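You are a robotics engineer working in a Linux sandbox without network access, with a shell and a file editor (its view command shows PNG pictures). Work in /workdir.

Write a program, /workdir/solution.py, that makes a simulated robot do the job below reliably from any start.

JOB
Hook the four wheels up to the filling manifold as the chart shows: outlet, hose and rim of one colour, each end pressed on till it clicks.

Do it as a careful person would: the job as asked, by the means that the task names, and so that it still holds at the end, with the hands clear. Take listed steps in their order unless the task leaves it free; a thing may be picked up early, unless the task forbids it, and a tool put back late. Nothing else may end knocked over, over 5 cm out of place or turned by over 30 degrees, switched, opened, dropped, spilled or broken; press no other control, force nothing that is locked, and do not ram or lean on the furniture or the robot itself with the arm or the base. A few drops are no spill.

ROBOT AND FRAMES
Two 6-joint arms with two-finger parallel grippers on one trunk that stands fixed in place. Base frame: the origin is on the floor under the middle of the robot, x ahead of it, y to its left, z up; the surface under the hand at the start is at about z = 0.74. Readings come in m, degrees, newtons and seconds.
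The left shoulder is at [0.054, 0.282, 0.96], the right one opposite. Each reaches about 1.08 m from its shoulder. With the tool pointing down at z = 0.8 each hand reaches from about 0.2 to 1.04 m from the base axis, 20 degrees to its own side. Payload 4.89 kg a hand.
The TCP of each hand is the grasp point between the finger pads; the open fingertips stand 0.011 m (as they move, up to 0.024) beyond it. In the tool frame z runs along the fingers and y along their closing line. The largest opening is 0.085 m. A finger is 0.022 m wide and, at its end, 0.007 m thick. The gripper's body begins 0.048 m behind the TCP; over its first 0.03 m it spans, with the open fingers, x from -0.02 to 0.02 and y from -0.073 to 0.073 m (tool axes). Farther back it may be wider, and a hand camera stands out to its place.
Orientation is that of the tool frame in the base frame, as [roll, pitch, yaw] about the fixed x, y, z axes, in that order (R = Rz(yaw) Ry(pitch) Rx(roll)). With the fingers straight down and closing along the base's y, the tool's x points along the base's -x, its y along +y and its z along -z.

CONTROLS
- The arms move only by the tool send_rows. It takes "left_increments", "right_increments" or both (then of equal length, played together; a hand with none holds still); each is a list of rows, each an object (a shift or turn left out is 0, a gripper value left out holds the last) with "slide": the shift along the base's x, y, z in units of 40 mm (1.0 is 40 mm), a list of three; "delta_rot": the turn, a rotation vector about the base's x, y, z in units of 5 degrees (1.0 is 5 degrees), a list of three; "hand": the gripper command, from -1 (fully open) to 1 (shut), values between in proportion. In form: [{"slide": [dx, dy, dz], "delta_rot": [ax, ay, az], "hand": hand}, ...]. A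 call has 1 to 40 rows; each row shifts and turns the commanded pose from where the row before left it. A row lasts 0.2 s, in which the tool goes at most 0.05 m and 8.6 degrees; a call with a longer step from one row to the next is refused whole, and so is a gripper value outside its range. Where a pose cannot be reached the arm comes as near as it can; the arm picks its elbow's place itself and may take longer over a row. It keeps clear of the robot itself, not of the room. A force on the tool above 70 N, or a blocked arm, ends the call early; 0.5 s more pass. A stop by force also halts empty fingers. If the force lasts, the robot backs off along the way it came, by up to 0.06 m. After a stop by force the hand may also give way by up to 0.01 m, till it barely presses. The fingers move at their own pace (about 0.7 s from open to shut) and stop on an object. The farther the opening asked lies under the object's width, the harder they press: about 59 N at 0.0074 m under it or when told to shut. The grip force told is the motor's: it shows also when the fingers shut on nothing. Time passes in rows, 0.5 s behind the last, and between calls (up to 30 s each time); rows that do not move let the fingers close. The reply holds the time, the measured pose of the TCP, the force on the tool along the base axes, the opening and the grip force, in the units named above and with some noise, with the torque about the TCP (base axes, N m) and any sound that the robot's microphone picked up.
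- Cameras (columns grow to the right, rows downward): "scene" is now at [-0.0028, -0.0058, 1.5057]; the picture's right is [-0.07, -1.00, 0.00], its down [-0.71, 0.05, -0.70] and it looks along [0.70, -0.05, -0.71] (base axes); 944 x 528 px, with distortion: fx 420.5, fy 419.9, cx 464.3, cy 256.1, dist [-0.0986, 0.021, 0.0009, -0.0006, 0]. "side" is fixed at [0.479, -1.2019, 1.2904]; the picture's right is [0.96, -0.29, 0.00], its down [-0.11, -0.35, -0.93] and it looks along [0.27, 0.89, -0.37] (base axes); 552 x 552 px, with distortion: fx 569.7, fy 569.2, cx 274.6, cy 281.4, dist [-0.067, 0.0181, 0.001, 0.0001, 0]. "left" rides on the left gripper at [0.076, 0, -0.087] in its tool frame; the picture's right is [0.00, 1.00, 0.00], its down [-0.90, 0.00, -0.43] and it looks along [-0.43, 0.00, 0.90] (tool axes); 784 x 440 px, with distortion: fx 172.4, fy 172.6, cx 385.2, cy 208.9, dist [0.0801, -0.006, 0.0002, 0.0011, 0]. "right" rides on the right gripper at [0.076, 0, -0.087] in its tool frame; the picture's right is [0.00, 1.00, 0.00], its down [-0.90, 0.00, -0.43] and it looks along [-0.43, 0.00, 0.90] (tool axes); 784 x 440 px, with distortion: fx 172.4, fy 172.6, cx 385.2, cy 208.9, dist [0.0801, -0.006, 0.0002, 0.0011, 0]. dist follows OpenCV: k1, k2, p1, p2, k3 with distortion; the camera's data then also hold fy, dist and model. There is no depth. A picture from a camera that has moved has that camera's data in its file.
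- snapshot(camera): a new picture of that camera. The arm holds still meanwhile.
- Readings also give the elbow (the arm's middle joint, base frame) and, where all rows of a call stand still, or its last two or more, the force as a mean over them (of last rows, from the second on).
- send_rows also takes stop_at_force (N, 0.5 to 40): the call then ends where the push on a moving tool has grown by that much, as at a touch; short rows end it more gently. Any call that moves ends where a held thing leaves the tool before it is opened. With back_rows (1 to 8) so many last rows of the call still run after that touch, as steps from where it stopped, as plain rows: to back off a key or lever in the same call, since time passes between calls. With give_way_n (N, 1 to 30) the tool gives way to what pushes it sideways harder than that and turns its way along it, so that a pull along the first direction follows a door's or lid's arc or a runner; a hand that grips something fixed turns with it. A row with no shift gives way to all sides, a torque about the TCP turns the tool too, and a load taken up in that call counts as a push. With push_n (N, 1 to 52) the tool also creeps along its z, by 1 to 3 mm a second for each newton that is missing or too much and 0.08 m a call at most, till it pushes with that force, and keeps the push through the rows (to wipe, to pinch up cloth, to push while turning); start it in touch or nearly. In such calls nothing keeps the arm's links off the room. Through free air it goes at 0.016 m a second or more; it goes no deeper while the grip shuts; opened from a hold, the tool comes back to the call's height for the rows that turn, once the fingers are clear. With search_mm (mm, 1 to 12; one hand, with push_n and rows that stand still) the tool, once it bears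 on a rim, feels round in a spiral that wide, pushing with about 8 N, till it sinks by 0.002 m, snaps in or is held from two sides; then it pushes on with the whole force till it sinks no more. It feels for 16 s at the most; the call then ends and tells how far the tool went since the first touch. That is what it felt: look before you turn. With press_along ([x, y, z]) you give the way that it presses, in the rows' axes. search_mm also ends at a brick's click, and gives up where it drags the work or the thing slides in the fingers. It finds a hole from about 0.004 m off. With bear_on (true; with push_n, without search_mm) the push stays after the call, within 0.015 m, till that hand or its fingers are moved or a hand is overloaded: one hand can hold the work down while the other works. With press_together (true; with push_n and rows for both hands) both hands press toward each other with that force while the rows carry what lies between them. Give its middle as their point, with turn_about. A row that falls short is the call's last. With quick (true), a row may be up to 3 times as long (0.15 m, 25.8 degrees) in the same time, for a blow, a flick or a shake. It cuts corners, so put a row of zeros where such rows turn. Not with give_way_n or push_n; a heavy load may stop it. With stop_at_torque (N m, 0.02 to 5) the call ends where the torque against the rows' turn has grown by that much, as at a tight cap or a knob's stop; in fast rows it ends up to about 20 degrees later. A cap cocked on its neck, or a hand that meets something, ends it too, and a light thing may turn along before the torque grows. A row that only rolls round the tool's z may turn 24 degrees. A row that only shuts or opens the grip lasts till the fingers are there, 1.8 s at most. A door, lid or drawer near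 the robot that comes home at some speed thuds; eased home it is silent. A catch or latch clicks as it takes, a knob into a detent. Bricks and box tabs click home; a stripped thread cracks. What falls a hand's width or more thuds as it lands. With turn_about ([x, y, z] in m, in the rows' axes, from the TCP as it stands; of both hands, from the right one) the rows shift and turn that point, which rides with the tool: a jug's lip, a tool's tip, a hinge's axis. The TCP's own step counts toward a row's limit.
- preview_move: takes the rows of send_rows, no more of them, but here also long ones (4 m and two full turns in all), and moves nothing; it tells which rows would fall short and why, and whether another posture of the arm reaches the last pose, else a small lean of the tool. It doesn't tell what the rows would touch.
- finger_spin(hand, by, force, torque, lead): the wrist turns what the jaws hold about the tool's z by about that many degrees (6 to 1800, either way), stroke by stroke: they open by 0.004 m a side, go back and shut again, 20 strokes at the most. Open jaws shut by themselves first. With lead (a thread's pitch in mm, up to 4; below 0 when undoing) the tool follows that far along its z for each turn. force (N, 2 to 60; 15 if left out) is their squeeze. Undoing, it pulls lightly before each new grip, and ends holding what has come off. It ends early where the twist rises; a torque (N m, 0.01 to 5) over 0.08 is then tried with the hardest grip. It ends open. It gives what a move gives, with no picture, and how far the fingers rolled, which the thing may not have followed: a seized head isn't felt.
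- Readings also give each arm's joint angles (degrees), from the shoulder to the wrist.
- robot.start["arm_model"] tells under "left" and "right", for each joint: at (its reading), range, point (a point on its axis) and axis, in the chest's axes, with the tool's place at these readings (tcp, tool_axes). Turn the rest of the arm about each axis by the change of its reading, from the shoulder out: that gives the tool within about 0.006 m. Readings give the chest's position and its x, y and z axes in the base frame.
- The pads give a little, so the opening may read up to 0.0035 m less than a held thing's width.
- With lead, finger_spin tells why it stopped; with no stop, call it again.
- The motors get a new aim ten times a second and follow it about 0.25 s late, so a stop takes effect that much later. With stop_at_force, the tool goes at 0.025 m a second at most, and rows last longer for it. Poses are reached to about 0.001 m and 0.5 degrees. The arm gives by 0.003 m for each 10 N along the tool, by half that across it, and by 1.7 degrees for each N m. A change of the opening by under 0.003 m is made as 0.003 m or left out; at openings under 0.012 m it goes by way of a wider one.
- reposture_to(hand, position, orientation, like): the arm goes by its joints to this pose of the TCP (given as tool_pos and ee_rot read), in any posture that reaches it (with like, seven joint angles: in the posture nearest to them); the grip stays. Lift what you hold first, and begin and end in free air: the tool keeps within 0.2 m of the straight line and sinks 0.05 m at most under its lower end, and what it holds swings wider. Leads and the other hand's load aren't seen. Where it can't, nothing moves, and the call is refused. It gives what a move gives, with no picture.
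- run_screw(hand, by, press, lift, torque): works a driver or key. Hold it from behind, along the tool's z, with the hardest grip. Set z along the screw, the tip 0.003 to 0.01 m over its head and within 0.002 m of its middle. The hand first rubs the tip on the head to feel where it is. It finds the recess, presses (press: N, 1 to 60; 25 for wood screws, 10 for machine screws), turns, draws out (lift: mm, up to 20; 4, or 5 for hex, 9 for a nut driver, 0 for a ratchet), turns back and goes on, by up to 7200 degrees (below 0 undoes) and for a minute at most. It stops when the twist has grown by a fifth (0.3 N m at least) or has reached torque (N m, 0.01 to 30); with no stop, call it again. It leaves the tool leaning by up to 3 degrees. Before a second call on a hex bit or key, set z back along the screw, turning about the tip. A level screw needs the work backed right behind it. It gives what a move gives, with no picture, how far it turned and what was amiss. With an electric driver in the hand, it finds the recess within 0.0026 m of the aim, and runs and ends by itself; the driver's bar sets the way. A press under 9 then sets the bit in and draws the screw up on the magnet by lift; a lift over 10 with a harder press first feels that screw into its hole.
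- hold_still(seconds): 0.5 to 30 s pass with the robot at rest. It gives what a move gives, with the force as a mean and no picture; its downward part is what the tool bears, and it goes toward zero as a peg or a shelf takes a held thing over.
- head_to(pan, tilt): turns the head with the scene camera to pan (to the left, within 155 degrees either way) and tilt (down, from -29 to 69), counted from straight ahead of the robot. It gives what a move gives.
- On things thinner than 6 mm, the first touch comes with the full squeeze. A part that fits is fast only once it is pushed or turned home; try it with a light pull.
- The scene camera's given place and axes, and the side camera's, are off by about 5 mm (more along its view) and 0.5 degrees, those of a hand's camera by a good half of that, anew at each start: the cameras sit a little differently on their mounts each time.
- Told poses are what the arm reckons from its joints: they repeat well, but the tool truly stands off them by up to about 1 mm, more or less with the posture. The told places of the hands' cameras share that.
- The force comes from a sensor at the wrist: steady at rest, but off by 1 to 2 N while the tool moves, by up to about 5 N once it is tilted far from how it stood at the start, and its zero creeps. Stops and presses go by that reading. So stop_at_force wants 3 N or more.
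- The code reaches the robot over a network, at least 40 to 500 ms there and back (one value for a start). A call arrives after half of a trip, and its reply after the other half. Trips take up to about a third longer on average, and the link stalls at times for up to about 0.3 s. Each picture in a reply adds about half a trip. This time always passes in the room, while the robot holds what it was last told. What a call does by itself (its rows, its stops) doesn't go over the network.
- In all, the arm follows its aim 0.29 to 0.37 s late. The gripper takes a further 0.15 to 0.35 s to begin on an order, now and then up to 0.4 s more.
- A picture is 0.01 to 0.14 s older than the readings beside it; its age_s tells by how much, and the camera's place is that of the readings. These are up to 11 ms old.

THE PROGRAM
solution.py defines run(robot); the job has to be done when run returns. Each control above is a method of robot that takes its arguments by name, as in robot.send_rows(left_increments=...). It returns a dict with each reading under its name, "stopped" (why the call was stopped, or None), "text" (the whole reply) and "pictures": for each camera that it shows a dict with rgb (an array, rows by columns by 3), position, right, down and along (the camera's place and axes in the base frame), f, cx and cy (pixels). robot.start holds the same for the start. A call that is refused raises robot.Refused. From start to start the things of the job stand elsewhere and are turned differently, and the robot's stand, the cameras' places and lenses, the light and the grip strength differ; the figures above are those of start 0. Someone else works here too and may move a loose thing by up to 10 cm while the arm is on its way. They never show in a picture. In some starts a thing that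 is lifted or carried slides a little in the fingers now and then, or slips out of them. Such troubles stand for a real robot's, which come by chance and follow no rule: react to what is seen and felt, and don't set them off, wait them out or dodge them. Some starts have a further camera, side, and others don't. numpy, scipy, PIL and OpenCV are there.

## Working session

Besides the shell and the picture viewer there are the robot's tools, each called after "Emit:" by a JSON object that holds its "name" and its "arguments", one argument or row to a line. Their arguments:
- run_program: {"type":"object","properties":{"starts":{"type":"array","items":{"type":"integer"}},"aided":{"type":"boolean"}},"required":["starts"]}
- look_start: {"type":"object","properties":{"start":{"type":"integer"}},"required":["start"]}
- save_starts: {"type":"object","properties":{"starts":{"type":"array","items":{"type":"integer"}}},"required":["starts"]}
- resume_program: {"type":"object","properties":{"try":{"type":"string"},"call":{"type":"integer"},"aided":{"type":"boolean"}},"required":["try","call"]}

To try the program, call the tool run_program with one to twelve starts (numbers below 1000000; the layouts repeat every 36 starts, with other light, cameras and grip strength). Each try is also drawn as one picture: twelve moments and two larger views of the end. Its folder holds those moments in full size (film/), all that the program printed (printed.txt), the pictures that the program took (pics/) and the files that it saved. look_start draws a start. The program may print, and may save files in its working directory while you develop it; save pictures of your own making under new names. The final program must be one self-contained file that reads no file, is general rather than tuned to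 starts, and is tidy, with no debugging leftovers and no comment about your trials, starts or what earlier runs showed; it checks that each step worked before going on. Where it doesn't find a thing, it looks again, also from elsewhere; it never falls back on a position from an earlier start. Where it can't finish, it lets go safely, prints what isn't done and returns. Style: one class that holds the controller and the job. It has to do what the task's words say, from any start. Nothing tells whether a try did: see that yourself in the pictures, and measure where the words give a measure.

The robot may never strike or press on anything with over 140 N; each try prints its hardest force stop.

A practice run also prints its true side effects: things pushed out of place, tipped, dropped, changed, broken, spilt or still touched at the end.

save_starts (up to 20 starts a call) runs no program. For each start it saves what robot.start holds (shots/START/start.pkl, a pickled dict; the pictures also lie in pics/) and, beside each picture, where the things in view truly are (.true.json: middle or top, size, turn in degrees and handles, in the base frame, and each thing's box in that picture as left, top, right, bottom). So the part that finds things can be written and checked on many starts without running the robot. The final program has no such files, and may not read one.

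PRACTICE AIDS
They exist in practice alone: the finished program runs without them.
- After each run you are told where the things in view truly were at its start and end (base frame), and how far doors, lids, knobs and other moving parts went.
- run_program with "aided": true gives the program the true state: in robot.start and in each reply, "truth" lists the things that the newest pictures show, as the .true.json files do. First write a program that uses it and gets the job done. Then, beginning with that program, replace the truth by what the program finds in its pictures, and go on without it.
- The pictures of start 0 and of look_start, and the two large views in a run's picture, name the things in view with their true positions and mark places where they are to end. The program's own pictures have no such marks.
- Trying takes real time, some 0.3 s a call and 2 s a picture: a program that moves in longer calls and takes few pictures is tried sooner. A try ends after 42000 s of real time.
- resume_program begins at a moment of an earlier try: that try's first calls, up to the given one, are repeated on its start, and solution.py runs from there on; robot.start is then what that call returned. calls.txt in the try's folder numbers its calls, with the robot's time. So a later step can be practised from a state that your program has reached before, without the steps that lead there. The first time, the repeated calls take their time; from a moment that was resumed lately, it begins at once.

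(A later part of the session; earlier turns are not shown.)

```bash
cd /workdir && cat tmp/v1.py; echo ------; cat tmp/v2.py; echo -----; cat tmp/b3.py; echo -----; cat tmp/b5.py; echo ----; cat tmp/dev_tail.py; echo ----; cat tmp/dev_job.py
```

```text
NSTART,NV1,NV2,STUB=3,4,5,None
def fitting_patches(views, scene, colour, middle, axis=None):
    outline = middle + 0.03 * DIRECTIONS[::7] if axis is None else cone(middle, axis, -0.026, 0.028, 0.013)
    patches = []
    for view in views:
        patch = patch_around(view, outline, [view.paint[colour], view.paint["yellow"]], hose_pixels(view, scene, colour))
        if patch:
            rays = rays_of(view, patch.uv)
            rays /= np.linalg.norm(rays, axis=1)[:, None]
            ranges = np.linalg.norm(middle - view.place) - np.arange(0.015, 0.1, 0.008)
            patch.weight = patch.weight * (clearance(scene, view.place + rays[:, None] * ranges[:, None]).min(1) > -0.001)
            if colour != "yellow":
                patch.ground[:, 1] = patch.shown[:, 1]
            if patch.weight.mean() > 0.3:
                patches.append(patch)
    return patches

def fittings_near(views, scene, colour, middle, kinds):
    views = sorted(views, key=lambda view: np.linalg.norm(view.place - middle))
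    tails = middle + DIRECTIONS[:, None] * np.array([-0.05, -0.04, -0.033, -0.028, -0.008, 0.008, 0.03])[:, None]
    paint = seen_at(views, [view.paint[colour] * hose_pixels(view, scene, colour) for view in views], tails)
    score = paint @ [0.4, 0.6, 0.8, 0.6, 0.5, 0.5, -0.5]
    score[middle[2] - 0.02 * np.abs(DIRECTIONS[:, 2]) < TABLE - 0.002] -= 1
    axes = []
    while len(axes) < 8:
        axes.append(DIRECTIONS[score.argmax()])
        score[DIRECTIONS @ axes[-1] > 0.9] = -9
    around = fitting_patches(views, scene, colour, middle)[:NV1]
    fits = []
    for kind in kinds if len(around) > 1 else ():
        starts = axes[:1] + sorted(axes[1:], key=lambda axis: misfit_of(fitting_solids(colour, kind, middle, axis), around))[:NSTART-1]
        rough = min((fit_fitting(around, colour, kind, middle, axis) for axis in starts), key=lambda fit: fit.misfit)
        patches = fitting_patches(views, scene, colour, rough.middle, rough.axis)[:NV2]
        if len(patches) > 1:
            fits.append(rested(patches, fit_fitting(patches, colour, kind, rough.middle, rough.axis)))
    return [fit for fit in fits if fit.misfit < GOOD_FIT]

def find_fittings(views, scene, colour, points, thickness):
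    thick = (thickness > 0.011) & (thickness < 0.026) & (clearance(scene, points) > -0.02)
    for socket, top in scene.sockets.items():
        thick &= np.linalg.norm(points - top - 0.015 * UP * (socket in scene.on), axis=1) > 0.02
    if colour == "yellow":
        for (paint, _), fit in scene.ends.items():
            thick &= (np.linalg.norm(points - fit.middle - 0.017 * fit.axis, axis=1) > 0.012) | (paint == colour)
    points, weights = points[thick], (thickness[thick] - 0.01) ** 2
    kinds, fits = [kind for kind in FITTING if (colour, kind) not in scene.on], []
    for _ in range(6):
        if len(points) < 2:
            break
        near = np.linalg.norm(points[:, None] - points, axis=-1) < 0.012
        group = near[(near @ weights).argmax()]
        middle = np.average(points[group], 0, weights[group])
        rest = np.linalg.norm(points - middle, axis=1) > 0.024
        points, weights = points[rest], weights[rest]
        fits += fittings_near(views, scene, colour, middle, kinds)
    choices = [[fit] for fit in fits] + [[one, other] for one, other in permutations(fits, 2)
                                         if one.kind != other.kind and np.linalg.norm(one.middle - other.middle) > 0.018]
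    return {fit.kind: fit for fit in min(choices, key=lambda choice: sum(fit.misfit - GOOD_FIT for fit in choice), default=[])}
------
NSTART,NV1,NV2=2,4,6
def settled(patches, fit):
    solids = fitting_solids(fit.colour, fit.kind, fit.middle, fit.axis)
    for patch in patches:
        view = patch.view
        aside = np.array(across(unit(fit.middle - view.place)))
        x, _ = fit_solids(lambda x: [(points + x @ aside, values) for points, values in solids], [patch], [0.001, 0.001], 3)
        x = x / max(1, np.linalg.norm(x) / 0.006 / np.linalg.norm(fit.middle - view.place))
        patch.uv = patch.uv + project(view, fit.middle) - project(view, fit.middle + x @ aside)
    return fit_fitting(patches, fit.colour, fit.kind, fit.middle, fit.axis)

def fittings_near(views, scene, colour, middle, kinds):
    views = sorted(views, key=lambda view: np.linalg.norm(view.place - middle))
    tails = middle + DIRECTIONS[:, None] * np.array([-0.05, -0.04, -0.033, -0.028, -0.008, 0.008, 0.03])[:, None]
    paint = seen_at(views, [view.paint[colour] * hose_pixels(view, scene, colour) for view in views], tails)
    score = paint @ [0.4, 0.6, 0.8, 0.6, 0.5, 0.5, -0.5]
    score[middle[2] - 0.02 * np.abs(DIRECTIONS[:, 2]) < TABLE - 0.002] -= 1
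    axes = []
    while len(axes) < 8:
        axes.append(DIRECTIONS[score.argmax()])
        score[DIRECTIONS @ axes[-1] > 0.9] = -9
    around = fitting_patches(views, scene, colour, middle)[:NV1]
    fits = []
    for kind in kinds if len(around) > 1 else ():
        starts = axes[:1] + sorted(axes[1:], key=lambda axis: misfit_of(fitting_solids(colour, kind, middle, axis), around))[:NSTART]
        rough = min((fit_fitting(around, colour, kind, middle, axis) for axis in starts), key=lambda fit: fit.misfit)
        patches = fitting_patches(views, scene, colour, rough.middle, rough.axis)[:NV2]
        if len(patches) > 1:
            fits.append(rested(patches, settled(patches, fit_fitting(patches, colour, kind, rough.middle, rough.axis))))
    return [fit for fit in fits if fit.misfit < GOOD_FIT]
-----
import sys; sys.path.insert(0,'tmp')
from dev import *
exec(source()); G=globals()
out=[]
for f in sorted(glob.glob('tmp/sv/018*.pkl')):
    V,s,T=load_survey(f,G,6)
    for c,k in ENDS:
        t=T.get(tname(c,k))
        if not t: continue
        ton=np.linalg.norm(np.array(t['centre'])[:2]-s.sockets[c,k][:2])<0.02 and 0.815<t['centre'][2]<0.84 and min(t['tilt'],180-t['tilt'])<15
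        pts=seated_middle(s,c,k)+np.array([0,0.005])[:,None]*UP
        shown=known=0
        for v in V:
            uv=project(v,pts); m=sample(hose_pixels(v,s,c),uv); own=np.minimum(2*sample(v.paint[c],uv),1)
            oth=np.minimum(2*sum(sample(v.paint[o],uv) for o in PAINT if o!=c),1)
            shown+=(m*own).mean(); known+=(m*np.maximum(own,1-oth)).mean()
        out.append((f[7:-4],c,k,ton,shown,known))
pickle.dump(out,open('tmp/b3.pkl','wb'))
for k in FITTING:
    for ton in (True,False):
        a=np.array([(o[4],o[5]) for o in out if o[2]==k and o[3]==ton]); r=(a[:,0]+0.25)/(a[:,1]+0.5)
        print(k,ton,len(a),'ratio',np.percentile(r,[0,1,5,50,95,99,100]).round(2),'known',np.percentile(a[:,1],[0,5,50]).round(1))
for o in out:
    r=(o[4]+0.25)/(o[5]+0.5)
    if (o[3] and r<0.6) or (not o[3] and r>0.4): print(o[:4],'%.1f %.1f'%o[4:])
-----
import sys; sys.path.insert(0,'tmp')
from dev import *
exec(source()); G=globals()
for extra in sys.argv[2:]: exec(open(extra).read() if extra.endswith('.py') else extra)
cases=pickle.load(open('tmp/cases.pkl','rb')); E=[]; t0=time.process_time()
for name,(on,L) in cases.items():
    if sys.argv[1]!='all' and not any(w in name for w in sys.argv[1].split(',')): continue
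    V,s,T=load_survey(name,G,6); s.on=on; s.ends={e:f for e,f in s.ends.items() if e not in on}
    for c,loose,(pts,th) in L:
        s.hoses[c]=thinned(pts)
        found=find_fittings(V,s,c,pts,th)
        for k in loose:
            t=T[tname(c,k)]; e=found.get(k)
            if not e: print(name,c,k,'missed',t['centre'],t['tilt']); E.append((t['tilt'],99,99)); continue
            d=e.middle+e.axis*(0.0065 if k=='plug' else 0.001)-t['centre']; dt=np.degrees(np.arccos(abs(e.axis[2])))-min(t['tilt'],180-t['tilt'])
            E.append((t['tilt'],np.linalg.norm(d)*1000,dt))
            if np.linalg.norm(d)>0.0045 or abs(dt)>4: print(name,c,k,'off',(1000*d).round(),'%.0f'%dt,t['centre'],t['tilt'],'m%.2f'%e.misfit)
E=np.array(E)
for nm,m in (('flat',E[:,0]==90),('tilted',E[:,0]!=90)):
    e=E[m]; ok=e[:,1]<99; print(nm,len(e),'missed',(~ok).sum(),'>4deg',(abs(e[ok,2])>4).sum(),'>8deg',(abs(e[ok,2])>8).sum(),'>4.5mm',(e[ok,1]>4.5).sum(),'median mm %.1f deg %.1f'%(np.median(e[ok,1]),np.median(abs(e[ok,2]))))
print('cpu',time.process_time()-t0)
----


import pickle as _pk, time as _tm
class _Proxy:
    def __init__(s, robot):
        s._r = robot; s.start = robot.start; s.Refused = robot.Refused
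        s.truth = {}; s._f = open('calls.pkl', 'wb'); s._n = 0; s._save('start', {}, robot.start)
    def _save(s, name, kw, r):
        q = dict(r)
        if q.get('pictures'): q['pictures'] = {k: {a: b for a, b in p.items() if a != 'rgb'} for k, p in q['pictures'].items()}
        _pk.dump((name, kw, q), s._f); s._f.flush()
    def __getattr__(s, name):
        def call(**kw):
            s._n += 1
            try:
                r = getattr(s._r, name)(**kw)
            except s.Refused as e:
                LOG('   #%d REFUSED' % s._n, name, e); s._save(name, kw, {'refused': str(e)}); raise
            s._save(name, kw, r)
            if 'truth' in r and name == 'snapshot': s.truth.update({t['name']: t for t in r['truth']})
            if name == 'snapshot': LOG('   #%d snap' % s._n, kw['camera'])
            else:
                known = ('time_s', 'left_', 'right_', 'chest', 'head', 'left joints', 'right joints', 'stopped')
                extra = [l[:110] for l in r['text'].split('\n') if l and not l.startswith(known)]
                for h in ('left', 'right'):
                    if h + '_increments' in kw:
                        LOG('   #%d' % s._n, h[0], 't%.0f' % r['time_s'], len(kw[h + '_increments']), {k: v for k, v in kw.items() if 'incr' not in k} or '', r[h + '_tool_pos'], 'F', r[h + '_force'], 'w', r[h + '_gripper_width'], (r['stopped'] or '')[:60], extra or '')
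            return r
        return call
_logf = None
def LOG(*a):
    if _logf: print(*a, file=_logf, flush=True)
_run = run
def run(robot):
    global _logf
    np.set_printoptions(precision=4, suppress=True, linewidth=200)
    _logf = open('log.txt', 'w'); t0 = _tm.time()
    try:
        _run(_Proxy(robot))
    finally:
        LOG('real', _tm.time() - t0, 'cpu', _tm.process_time())
----


def _brief(p):
    if not p: return None
    if not hasattr(p,'grasp'): return '%s %s %s RESEAT cost %.1f az %.0f'%(p.hand,p.fit.colour,p.fit.kind,p.cost,p.seating.azimuth)
    s='%s %s %s cost %.1f | grasp c%.1f slant %d open %.3f az %.0f at %s'%(p.hand,p.fit.colour,p.fit.kind,p.cost,p.grasp.cost,p.grasp.slant,getattr(p.grasp,'opening',0),facing(p.grasp.pose),p.fit.middle.round(2))
    if p.seating: return s+' | seat az %.0f c%.1f | hang %s land %s'%(p.seating.azimuth,p.seating.cost,len(p.lift)>1,p.landing[:2].round(2))
    return s+' beyond %.2f | hang %s to %s az %.0f'%(p.fit.beyond,len(p.lift)>1,p.goal[0].round(2),facing(p.goal))
def _fit(f): return f and '%s %s m%.2f'%(f.middle.round(4),f.axis.round(2),getattr(f,'misfit',0))
def _truth(job,colour,kind):
    t=getattr(job.robot,'truth',{}).get(colour+(' hose plug' if kind=='plug' else ' valve chuck'))
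    return t and (t['centre'],t['tilt'])
def _centre(f,kind): return f.middle+f.axis*(0.0065 if kind=='plug' else 0.001)
def _wrap(name,after):
    f=getattr(WheelHookUp,name)
    def g(self,*a,**k):
        if name not in('next_plan','find_hoses'): LOG(' >',name)
        r=f(self,*a,**k); after(self,r,*a); return r
    setattr(WheelHookUp,name,g)
def _wrapf(name,after):
    f=globals()[name]
    def g(*a,**k):
        t=_tm.process_time(); r=f(*a,**k); after(r,_tm.process_time()-t,*a); return r
    globals()[name]=g
def _side(job):
    if FILM: job.robot.snapshot(camera='side' if 'side' in job.robot.start['pictures'] else 'scene')
def _surveyed(job,r):
    LOG('SURVEY',r,'on',' '.join(c[0]+k[0] for c,k in sorted(job.scene.on)),dict(job.setbacks))
    for (c,k),f in job.scene.ends.items(): LOG('    end',c,k,_fit(f),'centre',_centre(f,k).round(3),_truth(job,c,k))
    job._n=getattr(job,'_n',0)+1; _pk.dump(job.scene,open('scene%02d.pkl'%job._n,'wb')); _side(job)
def _lined(job,r,plan,held):
    LOG('LINED',_fit(held),'->',_fit(r),'socket',job.scene.sockets[plan.fit.colour,plan.fit.kind])
    if r:
        p,R=job.pose(plan.hand); LOG('    centre',(p+R@_centre(r,plan.fit.kind)).round(4),_truth(job,plan.fit.colour,plan.fit.kind))
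    _side(job)
FILM=False
_wrap('survey',_surveyed)
_wrapf('press_plan',lambda r,t,s,f,*a:LOG('    plan %.1fs'%t,f.colour,f.kind,_brief(r)))
_wrapf('shift_plan',lambda r,t,s,c,*a:LOG('    plan %.1fs'%t,c,'shift',_brief(r)))
_wrap('reseat',lambda j,r,*a:LOG('RESEATED',r))
_wrap('find_hoses',lambda j,r,*a:r or LOG('INCOMPLETE',len(a[0]),[c+' '+k for c in PAINT for k in FITTING if (c,k) not in j.scene.on and (c,k) not in j.scene.ends]))
_wrap('next_plan',lambda j,r:LOG('STEP',j._n if hasattr(j,'_n') else 0,_brief(r)))
_wrap('look_closely',lambda j,r,p:LOG('CLOSE',_fit(r),r and _centre(r,r.kind).round(4),_truth(j,p.fit.colour,p.fit.kind)))
_wrap('take',lambda j,r,p:(LOG('TAKE',_fit(r),j.width(p.hand)),_side(j)))
_wrap('carry',lambda j,r,*a:(LOG('CARRY',r),_side(j)))
_wrap('line_up',_lined)
_wrap('press_on',lambda j,r,*a:(LOG('PRESS',r,j.stuck or ''),_side(j)))
_wrap('leave',lambda j,r,*a:_side(j))
_wrap('withdraw',lambda j,r,*a:None)
_wrap('retrace',lambda j,r,*a:LOG('RETRACED'))
_wrap('give_back',lambda j,r,*a:LOG('GAVE BACK'))
_wrap('lay_anew',lambda j,r,*a:LOG('LAID'))
_wrap('put_on',lambda j,r,*a:LOG('DONE' if r else 'FAILED'))
```

```bash
cd /workdir && cat tmp/lg.sh; ls runs | tail -20; tmp/lg.sh 018_start0 | cut -c1-220
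```

```text
#!/bin/sh
for r in "$@"; do echo "== $r"; grep -v '^   #' runs/$r/log.txt | grep -v '^    end\|^ >\|^    plan\|^CLOSE [[]\|^TAKE [[]\|^CARRY True\|^LINED.*-> [[]\|^    centre\|^PRESS True *$\|^DONE' | cut -c1-210; done
010_start0
010_start1
011_start0
012_start0
012_start1
012_start17
012_start2
013_start17
014_start0
015_start2
016_start0
017_start2
018_start0
018_start12
018_start15
018_start17
018_start3
018_start31
018_start5
018_start6
== 018_start0
SURVEY True on  {}
STEP 1 left yellow plug cost 5.9 | grasp c0.6 slant 55 open 0.036 az -93 at [0.76 0.4  0.75] | seat az -110 c0.0 | hang True land [ 0.67 -0.16]
CARRY False
FAILED
SURVEY True on  {('yellow', 'plug'): 1}
STEP 2 right blue plug cost 5.9 | grasp c4.0 slant 45 open 0.036 az -90 at [ 0.72 -0.08  0.75] | seat az -70 c0.0 | hang False land [ 0.73 -0.24]
TAKE None 0.0359
FAILED
SURVEY True on  {('yellow', 'plug'): 1, ('blue', 'plug'): 1}
STEP 3 right blue chuck cost 6.0 | grasp c0.1 slant 45 open 0.036 az 90 at [ 0.73 -0.43  0.75] | seat az 90 c0.0 | hang True land [ 0.71 -0.01]
SURVEY True on bc {('yellow', 'plug'): 1, ('blue', 'plug'): 1, ('blue', 'chuck'): 0}
STEP 4 left blue plug cost 0.2 | grasp c0.1 slant 45 open 0.036 az 0 at [0.75 0.02 0.76] | seat az -10 c0.0 | hang False land [ 0.91 -0.1 ]
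SURVEY True on bc bp {('yellow', 'plug'): 1, ('blue', 'plug'): 1, ('blue', 'chuck'): 0}
STEP 5 left yellow plug cost 6.0 | grasp c0.6 slant 55 open 0.036 az -99 at [0.76 0.4  0.75] | seat az -110 c0.0 | hang True land [ 0.67 -0.16]
SURVEY True on bc bp yp {('yellow', 'plug'): 1, ('blue', 'plug'): 1, ('blue', 'chuck'): 0}
STEP 6 left yellow chuck cost 0.6 | grasp c0.0 slant 45 open 0.036 az 61 at [ 0.68 -0.18  0.76] | seat az -90 c0.0 | hang False land [0.8  0.03]
SURVEY True on bc bp yc yp {('yellow', 'plug'): 1, ('blue', 'plug'): 1, ('blue', 'chuck'): 0, ('yellow', 'chuck'): 0}
STEP 7 right green chuck cost 0.4 | grasp c0.1 slant 45 open 0.036 az 92 at [ 0.71 -0.33  0.75] | seat az 110 c0.0 | hang False land [0.7  0.07]
SURVEY True on bc bp gc yc yp {('yellow', 'plug'): 1, ('blue', 'plug'): 1, ('blue', 'chuck'): 0, ('yellow', 'chuck'): 0, ('green', 'chuck'): 0}
STEP 8 right green hose cost 8.3 | grasp c0.4 slant 90 open 0.036 az -29 at [ 0.79 -0.09  0.84] beyond 0.26 | hang False to [ 0.78 -0.13  0.84] az -72
LAID
INCOMPLETE 6 ['blue plug']
SURVEY True on bc bp gc yc yp {('yellow', 'plug'): 1, ('blue', 'plug'): 1, ('blue', 'chuck'): 0, ('yellow', 'chuck'): 0, ('green', 'chuck'): 0, ('green', 'hose'): 1}
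STEP 9 right green plug cost 4.2 | grasp c3.4 slant 55 open 0.027 az 75 at [ 0.76 -0.08  0.75] | seat az -10 c0.0 | hang False land [ 0.82 -0.27]
CARRY False
FAILED
SURVEY True on bc bp gc yc yp {('yellow', 'plug'): 1, ('blue', 'plug'): 1, ('blue', 'chuck'): 0, ('yellow', 'chuck'): 0, ('green', 'chuck'): 0, ('green', 'hose'): 1, ('green', 'plug'): 1}
STEP 10 right green plug cost 1.6 | grasp c0.2 slant 45 open 0.036 az 9 at [ 0.76 -0.06  0.77] | seat az 10 c0.0 | hang False land [ 0.82 -0.27]
SURVEY True on bc bp gc gp yc yp {('yellow', 'plug'): 1, ('blue', 'plug'): 1, ('blue', 'chuck'): 0, ('yellow', 'chuck'): 0, ('green', 'chuck'): 0, ('green', 'hose'): 1, ('green', 'plug'): 1}
STEP 11 left red chuck cost 3.9 | grasp c0.1 slant 45 open 0.036 az 92 at [ 0.67 -0.09  0.75] | seat az -100 c0.0 | hang True land [ 0.7 -0.1]
SURVEY True on bc bp gc gp rc yc yp {('yellow', 'plug'): 1, ('blue', 'plug'): 1, ('blue', 'chuck'): 0, ('yellow', 'chuck'): 0, ('green', 'chuck'): 0, ('green', 'hose'): 1, ('green', 'plug'): 1, ('red', 'chuck')
STEP 12 left red plug cost 1.3 | grasp c0.1 slant 45 open 0.036 az 56 at [ 0.65 -0.08  0.75] | seat az 0 c0.0 | hang False land [0.81 0.27]
INCOMPLETE 6 ['blue plug', 'blue chuck']
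INCOMPLETE 12 ['blue plug', 'blue chuck']
SURVEY True on gc gp rc rp yc yp {('yellow', 'plug'): 1, ('blue', 'plug'): 1, ('blue', 'chuck'): 0, ('yellow', 'chuck'): 0, ('green', 'chuck'): 0, ('green', 'hose'): 1, ('green', 'plug'): 1, ('red', 'chuck'): 0
STEP 13 right blue hose cost 5.2 | grasp c0.3 slant 90 open 0.036 az 127 at [ 0.89 -0.05  0.95] beyond 0.06 | hang True to [ 0.7  -0.43  0.77] az 91
CARRY False
RETRACED
LAID
INCOMPLETE 6 ['blue plug', 'blue chuck']
SURVEY True on bc bp gc gp rc rp yc yp {('yellow', 'plug'): 1, ('blue', 'plug'): 1, ('blue', 'chuck'): 0, ('yellow', 'chuck'): 0, ('green', 'chuck'): 0, ('green', 'hose'): 1, ('green', 'plug'): 1, ('red', 'chuc
real 2064.345998764038 cpu 112.823838895
```

```bash
cd /workdir && cat tmp/dev.py; cat tmp/b4.py; cat tmp/b6.py; cat tmp/b2.py; cat tmp/tr.py; cat tmp/pp.py
```

```text
import pickle,glob,cv2,os,sys,time,numpy as np
np.set_printoptions(precision=4,suppress=True,linewidth=200)
def calls(run,images=True):
    out=[]; f=open(f'{run}/calls.pkl','rb')
    while True:
        try: out.append(pickle.load(f))
        except EOFError: break
    files=sorted(x for x in glob.glob(f'{run}/pics/*.png') if not os.path.basename(x).startswith('000'))
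    k=0
    for name,kw,r in out:
        for cam,p in (r.get('pictures') or {}).items():
            if name=='start': fn=f'{run}/pics/000_{cam}.png'
            else: fn=files[k]; k+=1; assert cam in fn
            p['file']=fn
            if images and os.path.exists(fn): p['rgb']=cv2.imread(fn)[:,:,::-1].copy()
    return out
def shots(run):
    """list of (camera, picture, last readings, truth)"""
    res=[]; last=None
    for i,(name,kw,r) in enumerate(calls(run)):
        if name!='snapshot' and 'refused' not in r: last=r
        for cam,p in (r.get('pictures') or {}).items():
            p['call']=i; res.append((cam,p,last,{t['name']:t for t in r.get('truth',[])}))
    return res
def source(*parts):
    return ''.join(open(f).read() for f in sorted(glob.glob('/workdir/src/*.py')) if not parts or os.path.basename(f)[0] in parts)
def views_of(run,G):
    """all hand views of a run with truth"""
    S=shots(run); H=[s for s in S if s[0] in ('left','right')]; C={}
    for h in ('left','right'):
        own=[s for s in H if s[0]==h]; p,r=own[0][1],own[0][2]
        C[h]=(G['camera_mount']([s[1] for s in own[:4] if s[2][h+'_gripper_width']>0.084]),G['tool_rotation'](p).T@(p['position']-r[h+'_tool_pos']))
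    V=[]
    for h,p,r,T in H:
        v=G['make_view'](p,*C[h],r[h+'_gripper_width']); v.truth=T; v.hand=h; v.rgb=p['rgb']; v.call=p['call']; v.opening=r[h+'_gripper_width']; V.append(v)
    return V
def scene_of(V,G):
    R=G['Record']; W={c:G['find_wheel'](V,c) for c in G['PAINT']}; m=G['find_manifold'](V,W)
    s=R(wheels=W,manifold=m,on=set(),sockets={},ends={},hoses={})
    for c in W: s.sockets[c,'plug']=m.outlets[c]; s.sockets[c,'chuck']=G['find_valve'](V,c,W[c])
    return s
BGR={'red':(0,0,255),'yellow':(0,200,230),'green':(0,170,0),'blue':(255,100,0)}
def plan_picture(scene,clouds,fits,sc=600):
    im=np.full((int(0.95*sc),int(1.4*sc),3),255,np.uint8)
    top=lambda p:(int((0.7-p[1])*sc),int((1.2-p[0])*sc)); side=lambda p:(int((0.7-p[1])*sc),int((0.93-(p[2]-0.74))*sc))
    for c,w in scene.wheels.items(): cv2.circle(im,top(w),int(0.081*sc),(160,160,160),1)
    for (c,k),p in scene.sockets.items(): cv2.circle(im,top(p),4,BGR[c],1)
    for c,P in clouds.items():
        for p in P:
            for f in (top,side): cv2.circle(im,f(p),1,BGR[c],-1)
    for f in fits:
        for g in (top,side): cv2.arrowedLine(im,g(f.middle-0.02*f.axis),g(f.middle+0.035*f.axis),(0,0,0) if f.kind=='plug' else (255,0,255),1,tipLength=0.3)
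    return im
def fit_picture(G,views,fits,size=170,half=0.05):
    rows=[]
    for f in fits:
        row=[]
        for v in views:
            uv=G['project'](v,f.middle)[0]; r=max(8,half*172/max((f.middle-v.place)@v.axes[2],0.03)*1.2); k=size/2/r
            A=np.array([[k,0,size/2-k*uv[0]],[0,k,size/2-k*uv[1]]]); im=cv2.warpAffine(v.rgb[:,:,::-1].copy(),A,(size,size),flags=cv2.INTER_CUBIC)
            for pts,_ in G['fitting_solids'](f.colour,f.kind,f.middle,f.axis):
                q=G['project'](v,pts)@A[:,:2].T+A[:,2]
                cv2.polylines(im,[cv2.convexHull(np.clip(q,-2000,2000).round().astype(np.int32))],True,(255,0,255),1)
            cv2.putText(im,'%s %.2f'%(f.kind,f.misfit),(2,12),0,0.4,(0,0,0),1); row.append(im)
        rows.append(np.hstack(row))
    return np.vstack(rows)
def load_survey(f,G,count=None):
    P,M,s,T=pickle.load(open(f if '/' in f else 'tmp/sv/%s.pkl'%f,'rb')); V=[]
    for h,p in P[:count]:
        rgb=cv2.imread(p['file'])[:,:,::-1].copy(); v=G['make_view'](dict(p,rgb=rgb),*M[h],0.085); v.rgb=rgb; v.hand=h; V.append(v)
    return V,s,T
def tname(c,k): return c+(' hose plug' if k=='plug' else ' valve chuck')
# builds the list of benchmark cases with cached traces
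import sys; sys.path.insert(0,'tmp')
from dev import *
exec(source()); G=globals()
cases={}; cnt=Counter()
for f in sorted(glob.glob('tmp/sv/*.pkl')):
    P,M,s,T=pickle.load(open(f,'rb')); name=f[7:-4]; want=[]
    for c in PAINT:
        loose=[]
        for k in FITTING:
            t=T.get(tname(c,k))
            if t and not (np.linalg.norm(np.array(t['centre'])[:2]-s.sockets[c,k][:2])<0.02 and 0.815<t['centre'][2]<0.84): loose.append(k)
        if not loose: continue
        key=(name[4:-3],c,tuple(tuple((np.array(T[tname(c,k)]['centre'])/0.01).round()) for k in loose))
        flat=all(T[tname(c,k)]['tilt']==90 for k in loose)
        bad=any((c,k) not in s.ends or abs(np.degrees(np.arccos(abs(s.ends[c,k].axis[2])))-min(T[tname(c,k)]['tilt'],180-T[tname(c,k)]['tilt']))>4 for k in loose)
        key+=(bad,); cnt[key]+=1
        if cnt[key]<=(1 if flat and not bad else 2): want.append((c,loose))
    if want and name!='018_start17_14':
        V,s,T=load_survey(f,G,6)
        s.on={(c,k) for c,k in ENDS if T.get(tname(c,k)) and np.linalg.norm(np.array(T[tname(c,k)]['centre'])[:2]-s.sockets[c,k][:2])<0.02 and 0.815<T[tname(c,k)]['centre'][2]<0.84}
        cases[name]=(s.on,[(c,loose,trace_hose(V,s,c)) for c,loose in want])
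pickle.dump(cases,open('tmp/cases.pkl','wb')); print(len(cases),sum(len(v[1]) for v in cases.values()))
import sys; sys.path.insert(0,'tmp')
from dev import *
exec(source()); G=globals()
for extra in sys.argv[2:]: exec(open(extra).read() if extra.endswith('.py') else extra)
cases=pickle.load(open('tmp/cases.pkl','rb')); GOOD_FIT=2; rows=[]
for a in sys.argv[1].split(','):
    name,c,k=a.split(':'); on,L=cases[name]; V,s,T=load_survey(name,G,6); s.on=on; t=T[tname(c,k)]
    pts,th=[l[2] for l in L if l[0]==c][0]; near=np.linalg.norm(pts-t['centre'],axis=1)<0.02
    print(a,t['centre'],t['tilt'],'thick',(1000*th[near]).round())
    for f in fittings_near(V,s,c,np.array(t['centre']),list(FITTING)): 
        print('   ',f.kind,f.middle,f.axis,f.misfit)
        if f.kind==k:
            V.sort(key=lambda v:np.linalg.norm(v.place-f.middle)); rows.append(fit_picture(G,V,[f],size=170,half=0.045))
            W=[Record(**{**vars(v),'rgb':(255*np.dstack([v.paint[c],v.paint['yellow'],0.4*hose_pixels(v,s,c)])).astype(np.uint8)}) for v in V]
            rows.append(fit_picture(G,W,[f],size=170,half=0.045))
    print('   found',{k:(f.middle,f.misfit) for k,f in find_fittings(V,s,c,pts,th).items()})
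cv2.imwrite('tmp/o.png',np.vstack(rows))
import sys; sys.path.insert(0,'tmp')
from dev import *
exec(source()); G=globals()
rows=[]
for a in sys.argv[1:]:
    f,c,k=a.split(':'); V,s,T=load_survey(f,G,6); t=T[tname(c,k)]
    e=s.ends.get((c,k)) or Record(colour=c,kind=k,middle=np.array(t['centre']),axis=DOWN,misfit=9)
    V.sort(key=lambda v:np.linalg.norm(v.place-e.middle))
    im=fit_picture(G,V,[e],size=170,half=0.045); cv2.putText(im,a[4:],(2,165),0,0.4,(0,0,0),1); rows.append(im)
    print(a,e.axis,[len(fitting_patches([v],s,c,e.middle,e.axis)) for v in V],[(v.place-e.middle).round(2) for v in V])
cv2.imwrite('tmp/o.png',np.vstack(rows))
import sys; sys.path.insert(0,'tmp')
from dev import *
C=calls(sys.argv[1],images=False); name=sys.argv[2]; h=sys.argv[3]
for i in range(int(sys.argv[4]),int(sys.argv[5])+1):
    n,kw,r=C[i]
    if h+'_force' not in r: continue
    t=[t for t in r.get('truth',[]) if t['name']==name]
    print(i,n[:4],r[h+'_tool_pos'],r[h+'_ee_rot'],'F',r[h+'_force'],'M',r[h+'_moment'],'G',r[h+'_gripper_force'],t and (t[0]['centre'],t[0]['tilt'],t[0].get('yaw')), 'SNAP' if 'snap' in r['text'].replace('snapshot','') else '')
if len(sys.argv)>6: print(t)
import sys; sys.path.insert(0,'tmp')
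from dev import *
exec(source())
ims=[]
for f in sorted(glob.glob(sys.argv[1]+'/scene*.pkl')):
    n=int(f[-6:-4])
    if len(sys.argv)>2 and str(n) not in sys.argv[2:]: continue
    s=pickle.load(open(f,'rb')); im=plan_picture(s,s.hoses,s.ends.values(),480)[60:,60:-60].copy(); cv2.putText(im,str(n),(5,20),0,0.7,(0,0,0),2); ims.append(im)
while len(ims)%3: ims.append(0*ims[0]+255)
cv2.imwrite('tmp/o.png',np.vstack([np.hstack(ims[i:i+3]) for i in range(0,len(ims),3)]))
```

```bash
cd /workdir && awk '/^STEP 1 /,/^FAILED/' runs/018_start0/log.txt | cut -c1-250 | head -40; awk '/^STEP 2 /,/^FAILED/' runs/018_start0/log.txt | cut -c1-250 | head -40;  awk '/^STEP 9 /,/^FAILED/' runs/018_start0/log.txt | cut -c1-250 | head -40
```

```text
STEP 1 left yellow plug cost 5.9 | grasp c0.6 slant 55 open 0.036 az -93 at [0.76 0.4  0.75] | seat az -110 c0.0 | hang True land [ 0.67 -0.16]
 > put_on
 > look_closely
   #11 l t29 23  [0.6914, 0.4725, 1.0197] F [-0.8, 1.9, 0.1] w 0.0853  
   #12 l t32 12  [0.6906, 0.4714, 0.8048] F [-0.6, 1.2, 1.1] w 0.0853  
   #13 snap left
   #14 l t35 8  [0.8215, 0.4713, 0.8059] F [-0.2, 1.1, 0.2] w 0.0853  
   #15 snap left
CLOSE [0.7565 0.4004 0.749 ] [ 0.05  1.   -0.  ] m0.08 [0.7569 0.4069 0.749 ] ([0.757, 0.406, 0.749], 90)
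    plan 2.4s yellow plug left yellow plug cost 5.9 | grasp c0.6 slant 55 open 0.036 az -93 at [0.76 0.4  0.75] | seat az -110 c0.0 | hang True land [ 0.67 -0.16]
 > take
   #16 l t45 34  [0.7574, 0.394, 1.02] F [1.3, 3.6, 1.4] w 0.0359  
   #17 l t49 15  [0.7561, 0.3943, 0.8226] F [0.8, 2.4, 1.5] w 0.0359  
   #18 l t52 2 {'stop_at_force': 6} [0.756, 0.3936, 0.7894] F [-0.1, 2.8, 1.5] w 0.0359  
   #19 snap left
   #20 l t54 7 {'stop_at_force': 7} [0.756, 0.3934, 0.7669] F [1.0, 2.9, 1.3] w 0.0359  
   #21 l t56 1  [0.756, 0.3934, 0.7669] F [0.5, 2.9, 1.6] w 0.0181  
TAKE [-0.0044  0.      0.0187] [0.82 0.   0.58] m0.00 0.0181
 > carry
   #22 l t58 30 {'stop_at_force': 7} [0.7553, 0.3906, 0.8127] F [0.2, 2.9, 1.4] w 0.0 stopped in row 3 (left hand): the held thing left the tool;  
CARRY False
FAILED
STEP 2 right blue plug cost 5.9 | grasp c4.0 slant 45 open 0.036 az -90 at [ 0.72 -0.08  0.75] | seat az -70 c0.0 | hang False land [ 0.73 -0.24]
 > put_on
 > look_closely
   #36 r t105 29  [0.7883, -0.1539, 1.0192] F [0.9, -0.3, 1.0] w 0.0853  
   #37 r t108 12  [0.789, -0.154, 0.8059] F [0.1, -0.6, 0.4] w 0.0853  
   #38 snap right
   #39 r t110 8  [0.6559, -0.1537, 0.8058] F [0.7, -0.6, 0.5] w 0.0853  
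   #40 snap right
CLOSE [ 0.7211 -0.0821  0.749 ] [-0.02  1.    0.  ] m0.13 [ 0.721  -0.0756  0.749 ] ([0.722, -0.076, 0.749], 90)
    plan 0.4s blue plug right blue plug cost 5.9 | grasp c4.0 slant 45 open 0.036 az -89 at [ 0.72 -0.08  0.75] | seat az -70 c0.0 | hang False land [ 0.73 -0.24]
 > take
   #41 r t116 21  [0.7209, -0.0915, 1.0198] F [-0.7, 1.4, -0.9] w 0.0359  
   #42 r t120 15  [0.7205, -0.0911, 0.8207] F [-0.6, 1.3, -0.2] w 0.0359  
   #43 r t123 2 {'stop_at_force': 6} [0.7213, -0.091, 0.788] F [-0.1, 1.5, -0.5] w 0.0359  
   #44 snap right
   #45 r t125 7 {'stop_at_force': 7} [0.7225, -0.0922, 0.7703] F [0.1, 1.9, 2.4] w 0.0359 stopped in row 7 (right hand): the force on the tool changed 
   #46 r t127 5  [0.7214, -0.0912, 0.8198] F [0.1, 1.0, -1.1] w 0.0359  
TAKE None 0.0359
FAILED
STEP 9 right green plug cost 4.2 | grasp c3.4 slant 55 open 0.027 az 75 at [ 0.76 -0.08  0.75] | seat az -10 c0.0 | hang False land [ 0.82 -0.27]
 > put_on
 > look_closely
   #316 r t894 22  [0.6608, 0.0331, 1.0202] F [0.4, 1.6, -0.1] w 0.0853  
   #317 r t896 6  [0.6604, 0.0321, 0.9401] F [0.5, 2.2, 1.2] w 0.0853  
   #318 snap right
   #319 r t900 15  [0.8979, -0.1051, 0.9404] F [0.8, 2.5, 0.8] w 0.0853  
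   #320 snap right
CLOSE [ 0.7569 -0.075   0.7536] [-0.12 -0.96 -0.27] m0.13 [ 0.7561 -0.0812  0.7519] ([0.756, -0.081, 0.751], 75)
    plan 0.3s green plug right green plug cost 4.3 | grasp c3.5 slant 55 open 0.027 az 76 at [ 0.76 -0.07  0.75] | seat az -10 c0.0 | hang False land [ 0.82 -0.27]
 > take
   #321 r t904 12  [0.7254, -0.0828, 1.0199] F [1.3, 1.0, 0.7] w 0.0265  
   #322 r t908 15  [0.7255, -0.0827, 0.8212] F [0.7, 1.6, 0.1] w 0.0265  
   #323 r t910 2 {'stop_at_force': 6} [0.7391, -0.0772, 0.7915] F [0.5, 1.8, -0.1] w 0.0265  
   #324 snap right
   #325 r t912 7 {'stop_at_force': 7} [0.749, -0.0716, 0.7735] F [0.4, 1.8, 0.2] w 0.0265  
   #326 r t914 1  [0.7489, -0.0716, 0.7735] F [0.5, 1.5, 0.5] w 0.0184  
TAKE [-0.0047  0.      0.0208] [ 0.82 -0.    0.57] m0.00 0.0184
 > carry
   #327 r t919 17 {'stop_at_force': 7} [0.747, -0.087, 0.8808] F [-0.1, 1.7, 0.4] w 0.0 stopped in row 12 (right hand): the held thing left the tool ['heard: thud']
CARRY False
FAILED
```

```bash
cd /workdir && awk '/^STEP 5 /,/^FAILED/' runs/018_start6/log.txt | cut -c1-250 | head -40; awk '/^STEP 2 /,/^FAILED/' runs/018_start6/log.txt | cut -c1-250 | head -40;  awk '/^STEP 4 /,/^FAILED/' runs/018_start17/log.txt | cut -c1-250 | head -40
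```

```text
STEP 5 left yellow plug cost 7.0 | grasp c1.0 slant 65 open 0.036 az -93 at [0.74 0.33 0.75] | seat az -100 c0.0 | hang True land [ 0.67 -0.21]
 > put_on
 > look_closely
   #156 l t438 24  [0.672, 0.405, 1.0199] F [-1.1, 1.2, -0.3] w 0.0853  
   #157 l t442 12  [0.6723, 0.4033, 0.8053] F [-0.7, 0.2, -0.4] w 0.0853  
   #158 snap left
   #159 l t445 8  [0.8037, 0.4037, 0.8057] F [-1.2, 1.0, -1.2] w 0.0853  
   #160 snap left
CLOSE [0.7378 0.3325 0.749 ] [0.03 1.   0.  ] m0.09 [0.738 0.339 0.749] ([0.737, 0.34, 0.749], 90)
    plan 1.4s yellow plug left yellow plug cost 7.0 | grasp c1.0 slant 65 open 0.036 az -92 at [0.74 0.33 0.75] | seat az -100 c0.0 | hang True land [ 0.67 -0.21]
 > take
   #161 l t454 33  [0.7389, 0.3293, 1.0196] F [-0.5, 1.4, -0.7] w 0.036  
   #162 l t458 15  [0.738, 0.3275, 0.8224] F [-0.3, 0.9, -0.5] w 0.036  
   #163 l t460 2 {'stop_at_force': 6} [0.737, 0.3279, 0.7894] F [-0.7, 1.2, -1.0] w 0.036  
   #164 snap left
   #165 l t463 7 {'stop_at_force': 7} [0.7375, 0.3289, 0.7672] F [-1.2, 0.8, -0.5] w 0.036  
   #166 l t465 1  [0.7374, 0.3289, 0.7673] F [-1.5, 0.6, -0.9] w 0.018  
TAKE [-0.0046  0.      0.018 ] [0.91 0.   0.42] m0.00 0.018
 > carry
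   #167 l t467 28 {'stop_at_force': 7} [0.7377, 0.3269, 0.8106] F [-0.5, 1.2, -1.5] w 0.0 stopped in row 3 (left hand): the held thing left the tool;  
CARRY False
FAILED
STEP 2 right blue plug cost 4.5 | grasp c2.2 slant 55 open 0.036 az -86 at [ 0.72 -0.11  0.75] | seat az -70 c0.0 | hang False land [ 0.72 -0.28]
 > put_on
 > look_closely
   #43 r t127 29  [0.7866, -0.1843, 1.0207] F [0.3, 0.4, 0.0] w 0.0853  
   #44 r t130 12  [0.7863, -0.1853, 0.8048] F [0.3, 0.4, 0.4] w 0.0853  
   #45 snap right
   #46 r t133 8  [0.6554, -0.1858, 0.8061] F [0.2, 0.5, 0.0] w 0.0853  
   #47 snap right
CLOSE [ 0.719  -0.1115  0.749 ] [-0.08  1.   -0.  ] m0.10 [ 0.7185 -0.105   0.749 ] ([0.719, -0.106, 0.749], 90)
    plan 0.4s blue plug right blue plug cost 4.3 | grasp c2.0 slant 55 open 0.036 az -86 at [ 0.72 -0.11  0.75] | seat az -70 c0.0 | hang False land [ 0.72 -0.28]
 > take
   #48 r t139 19  [0.7188, -0.1189, 1.0198] F [-1.3, -1.7, -1.2] w 0.0356  
   #49 r t143 15  [0.7187, -0.1179, 0.8223] F [-1.8, -1.7, -0.9] w 0.0356  
   #50 r t145 2 {'stop_at_force': 6} [0.7191, -0.1179, 0.789] F [-1.4, -1.7, -1.1] w 0.0356  
   #51 snap right
   #52 r t148 7 {'stop_at_force': 7} [0.7204, -0.1185, 0.7714] F [-1.7, -1.4, 1.2] w 0.036 stopped in row 7 (right hand): the force on the tool changed 
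   #53 r t150 5  [0.7194, -0.1182, 0.8211] F [-1.4, -1.3, -1.3] w 0.0356  
TAKE None 0.0356
FAILED
STEP 4 left yellow chuck cost 10.2 | grasp c9.6 slant 55 open 0.027 az 76 at [ 0.7  -0.15  0.75] | seat az -90 c0.0 | hang False land [0.8  0.08]
 > put_on
 > look_closely
   #92 l t278 26  [0.7781, -0.1477, 1.0197] F [-0.1, 0.6, 0.1] w 0.0851  ['stops so far: 1, the hardest at 83 N']
   #93 l t281 11  [0.7999, -0.1663, 0.8358] F [0.3, 1.3, 0.4] w 0.0851  ['stops so far: 1, the hardest at 83 N']
   #94 snap left
   #95 l t284 10  [0.6562, -0.2492, 0.8351] F [0.2, 1.2, 0.0] w 0.0851  ['stops so far: 1, the hardest at 83 N']
   #96 snap left
CLOSE [ 0.697  -0.1515  0.749 ] [-0.26 -0.96 -0.  ] m0.19 [ 0.6968 -0.1524  0.749 ] ([0.696, -0.153, 0.75], 87)
    plan 0.3s yellow chuck left yellow chuck cost 10.4 | grasp c9.8 slant 55 open 0.027 az 75 at [ 0.7  -0.15  0.75] | seat az -90 c0.0 | hang False land [0.8  0.08]
 > take
   #97 l t292 29  [0.6985, -0.1458, 1.0198] F [0.0, 0.6, 0.3] w 0.0264  ['stops so far: 1, the hardest at 83 N']
   #98 l t296 15  [0.6986, -0.1451, 0.8224] F [-0.2, 1.2, 0.7] w 0.0264  ['stops so far: 1, the hardest at 83 N']
   #99 l t298 2 {'stop_at_force': 6} [0.6986, -0.1442, 0.7884] F [-0.1, 1.6, 1.4] w 0.0264  ['stops so far: 1, the hardest at 83 N']
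   #100 snap left
   #101 l t300 7 {'stop_at_force': 7} [0.6993, -0.1451, 0.7719] F [0.2, 0.7, 2.4] w 0.0268 stopped in row 7 (left hand): the force on the tool changed  ['stops so far: 1, the hardest at 83 N']
   #102 l t302 5  [0.6988, -0.1451, 0.8213] F [0.4, 0.9, 0.6] w 0.0264  ['stops so far: 1, the hardest at 83 N']
TAKE None 0.0264
FAILED
```

```bash
cd /workdir && for r in runs/018_*; do grep -E '^STEP|^TAKE|^CARRY' $r/log.txt | awk -v r=$r '/^STEP/{s=$2" "$3" "$4" "$5" "$10" "$12" "$14} /^TAKE/{t=$0; if($2=="None") print r,s,t} /^CARRY/{print r,s,t,$0}'; done | grep -v ' hose ' | sed 's/runs\/018_//' | cut -c1-170
```

```text
start0 1 left yellow plug c0.6 55 0.036 TAKE [-0.0044  0.      0.0187] [0.82 0.   0.58] m0.00 0.0181 CARRY False
start0 2 right blue plug c4.0 45 0.036 TAKE None 0.0359
start0 3 right blue chuck c0.1 45 0.036 TAKE [-0.0062  0.      0.0177] [ 0.7  -0.    0.71] m0.00 0.0181 CARRY True
start0 4 left blue plug c0.1 45 0.036 TAKE [-0.0021  0.      0.0155] [0.71 0.   0.7 ] m0.00 0.0192 CARRY True
start0 5 left yellow plug c0.6 55 0.036 TAKE [-0.0048  0.      0.0188] [ 0.82 -0.    0.58] m0.00 0.0181 CARRY True
start0 6 left yellow chuck c0.0 45 0.036 TAKE [-0.0027  0.      0.0154] [ 0.71 -0.    0.71] m0.00 0.0197 CARRY True
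start0 7 right green chuck c0.1 45 0.036 TAKE [-0.0058  0.      0.0181] [ 0.71 -0.    0.71] m0.00 0.0181 CARRY True
start0 9 right green plug c3.4 55 0.027 TAKE [-0.0047  0.      0.0208] [ 0.82 -0.    0.57] m0.00 0.0184 CARRY False
start0 10 right green plug c0.2 45 0.036 TAKE [-0.0026  0.      0.016 ] [ 0.71 -0.    0.71] m0.00 0.0192 CARRY True
start0 11 left red chuck c0.1 45 0.036 TAKE [-0.006   0.      0.0189] [ 0.7  -0.    0.71] m0.00 0.0181 CARRY True
start0 12 left red plug c0.1 45 0.036 TAKE [-0.0066  0.      0.0184] [ 0.71 -0.    0.71] m0.00 0.0181 CARRY True
start12 2 left yellow plug c0.1 45 0.036 TAKE [-0.0057  0.      0.0178] [ 0.7  -0.    0.71] m0.00 0.018 CARRY True
start12 3 left yellow chuck c1.3 55 0.036 TAKE [-0.0039  0.      0.0177] [0.82 0.   0.58] m0.00 0.018 CARRY True
start12 5 right blue plug c0.1 45 0.036 TAKE [-0.0046  0.      0.0183] [0.82 0.   0.57] m0.00 0.018 CARRY True
start12 6 right blue chuck c6.9 45 0.036 TAKE [-0.0071  0.      0.0189] [0.7  0.   0.71] m0.00 0.018 CARRY True
start12 7 right green chuck c1.6 45 0.036 TAKE [-0.0055  0.      0.0181] [ 0.71 -0.    0.7 ] m0.00 0.018 CARRY True
start12 9 right green plug c1.6 65 0.027 TAKE [-0.0042  0.      0.0188] [ 0.91 -0.    0.42] m0.00 0.018 CARRY True
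start15 1 right blue plug c0.1 45 0.036 TAKE [-0.0058  0.      0.018 ] [ 0.7  -0.    0.71] m0.00 0.0181 CARRY True
start15 2 right blue chuck c0.0 45 0.036 TAKE [-0.0026  0.      0.0162] [0.71 0.   0.7 ] m0.00 0.0192 CARRY True
start15 3 left yellow plug c0.2 45 0.036 TAKE [-0.005   0.      0.0186] [0.71 0.   0.7 ] m0.00 0.0181 CARRY True
start15 4 left yellow chuck c0.6 55 0.036 TAKE [-0.0039  0.      0.0175] [0.82 0.   0.57] m0.00 0.0189 CARRY True
start15 5 right green chuck c1.6 55 0.036 TAKE [-0.0051  0.      0.019 ] [ 0.82 -0.    0.57] m0.00 0.0181 CARRY True
start15 6 left green plug c1.1 45 0.027 TAKE [-0.0056  0.      0.0181] [ 0.7  -0.    0.71] m0.00 0.0181 CARRY True
start15 7 left red chuck c0.6 45 0.036 TAKE [-0.0052  0.      0.0183] [ 0.71 -0.    0.71] m0.00 0.0181 CARRY True
start15 8 left red plug c0.1 45 0.036 TAKE [-0.0055  0.      0.0179] [ 0.7  -0.    0.71] m0.00 0.0181 CARRY True
start17 2 left yellow plug c0.1 45 0.036 TAKE [-0.0046  0.      0.0184] [0.71 0.   0.7 ] m0.00 0.0181 CARRY True
start17 4 left yellow chuck c9.6 55 0.027 TAKE None 0.0264
start17 10 left yellow chuck c0.1 45 0.036 TAKE [-0.0026  0.      0.016 ] [0.71 0.   0.7 ] m0.00 0.0188 CARRY True
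start17 12 right blue chuck c0.1 45 0.036 TAKE [-0.0065  0.      0.0184] [0.7  0.   0.71] m0.00 0.0181 CARRY True
start3 2 left blue plug c1.9 65 0.027 TAKE [-0.0041  0.      0.0185] [ 0.91 -0.    0.42] m0.00 0.0179 CARRY True
start3 6 right blue chuck c0.0 45 0.036 TAKE [-0.0029  0.      0.015 ] [0.82 0.   0.57] m0.00 0.0188 CARRY True
start3 7 left yellow plug c0.1 45 0.036 TAKE [-0.0053  0.      0.0183] [0.71 0.   0.7 ] m0.00 0.0179 CARRY True
start3 8 left yellow chuck c0.0 45 0.036 TAKE [-0.0025  0.      0.0156] [0.7  0.   0.71] m0.00 0.0196 CARRY True
start3 9 right green chuck c1.4 45 0.036 TAKE [-0.0056  0.      0.0185] [0.71 0.   0.71] m0.00 0.0179 CARRY True
start3 10 left green plug c2.4 65 0.036 TAKE [-0.005  0.     0.018] [0.9  0.   0.43] m0.00 0.0179 CARRY True
start3 11 left red chuck c0.1 45 0.036 TAKE [-0.0053  0.      0.018 ] [ 0.71 -0.    0.71] m0.00 0.0179 CARRY True
start3 12 left red plug c0.1 45 0.036 TAKE [-0.005   0.      0.0182] [ 0.7  -0.    0.71] m0.00 0.0179 CARRY True
start31 1 right yellow plug c0.1 45 0.036 TAKE [-0.0052  0.      0.0184] [ 0.71 -0.    0.71] m0.00 0.018 CARRY True
start31 2 left yellow chuck c0.0 45 0.036 TAKE [-0.0026  0.      0.0158] [ 0.71 -0.    0.71] m0.00 0.018 CARRY True
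start31 3 right blue chuck c2.0 65 0.027 TAKE [-0.004   0.      0.0179] [ 0.9  -0.    0.43] m0.00 0.018 CARRY True
start31 5 right blue plug c0.6 55 0.036 TAKE [-0.0026  0.      0.0157] [ 0.82 -0.    0.57] m0.00 0.018 CARRY True
start31 6 right green chuck c0.1 45 0.036 TAKE [-0.006   0.      0.0186] [ 0.71 -0.    0.71] m0.00 0.018 CARRY True
start31 8 left green plug c1.2 65 0.036 TAKE [-0.004  0.     0.019] [0.9  0.   0.43] m0.00 0.018 CARRY True
start31 9 left red plug c0.1 45 0.036 TAKE [-0.0037  0.      0.0177] [ 0.71 -0.    0.71] m0.00 0.018 CARRY True
start31 10 right red chuck c2.7 45 0.036 TAKE None 0.0552
start31 12 left red chuck c1.1 45 0.036 TAKE [-0.0057  0.      0.0181] [ 0.71 -0.    0.71] m0.00 0.018 CARRY True
start5 1 left yellow plug c0.1 45 0.036 TAKE [-0.0054  0.      0.0177] [ 0.7  -0.    0.71] m0.00 0.0178 CARRY True
start5 2 left yellow chuck c0.0 45 0.036 TAKE [-0.0037  0.      0.0155] [0.71 0.   0.71] m0.00 0.0196 CARRY True
start5 3 right blue plug c0.5 45 0.036 TAKE [-0.0055  0.      0.0183] [ 0.71 -0.    0.71] m0.00 0.0178 CARRY True
start5 4 right blue chuck c0.1 45 0.036 TAKE [-0.0034  0.      0.0171] [ 0.82 -0.    0.57] m0.00 0.0196 CARRY True
start5 5 right green chuck c1.1 45 0.036 TAKE [-0.0052  0.      0.0178] [ 0.7  -0.    0.71] m0.00 0.0178 CARRY True
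start5 6 left green plug c0.6 55 0.036 TAKE [-0.0051  0.      0.0184] [ 0.82 -0.    0.57] m0.00 0.0178 CARRY True
start5 7 left red plug c0.1 45 0.036 TAKE [-0.0055  0.      0.0182] [ 0.71 -0.    0.71] m0.00 0.0178 CARRY True
start5 8 left red chuck c1.1 45 0.036 TAKE [-0.0053  0.      0.0188] [ 0.71 -0.    0.71] m0.00 0.0178 CARRY True
start6 2 right blue plug c2.2 55 0.036 TAKE None 0.0356
start6 3 right blue chuck c0.6 55 0.036 TAKE [-0.0054  0.      0.0185] [ 0.82 -0.    0.57] m0.00 0.018 CARRY True
start6 4 right blue plug c0.3 45 0.036 TAKE [-0.0024  0.      0.0159] [0.71 0.   0.71] m0.00 0.0187 CARRY True
start6 5 left yellow plug c1.0 65 0.036 TAKE [-0.0046  0.      0.018 ] [0.91 0.   0.42] m0.00 0.018 CARRY False
start6 6 left yellow plug c1.2 65 0.036 TAKE [-0.0039  0.      0.0181] [ 0.9  -0.    0.43] m0.00 0.018 CARRY True
start6 7 left yellow chuck c2.8 55 0.036 TAKE [-0.0049  0.      0.0188] [0.82 0.   0.57] m0.00 0.018 CARRY True
start6 8 left red plug c0.1 45 0.036 TAKE [-0.0051  0.      0.0184] [0.81 0.   0.58] m0.00 0.018 CARRY True
start6 9 left red chuck c2.5 55 0.027 TAKE [-0.005  0.     0.019] [0.82 0.   0.58] m0.00 0.018 CARRY True
start6 10 right green chuck c0.6 45 0.036 TAKE [-0.006  0.     0.019] [ 0.71 -0.    0.71] m0.00 0.018 CARRY True
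start6 11 left green plug c0.6 55 0.036 TAKE [-0.005   0.      0.0181] [ 0.82 -0.    0.57] m0.00 0.018 CARRY True
```

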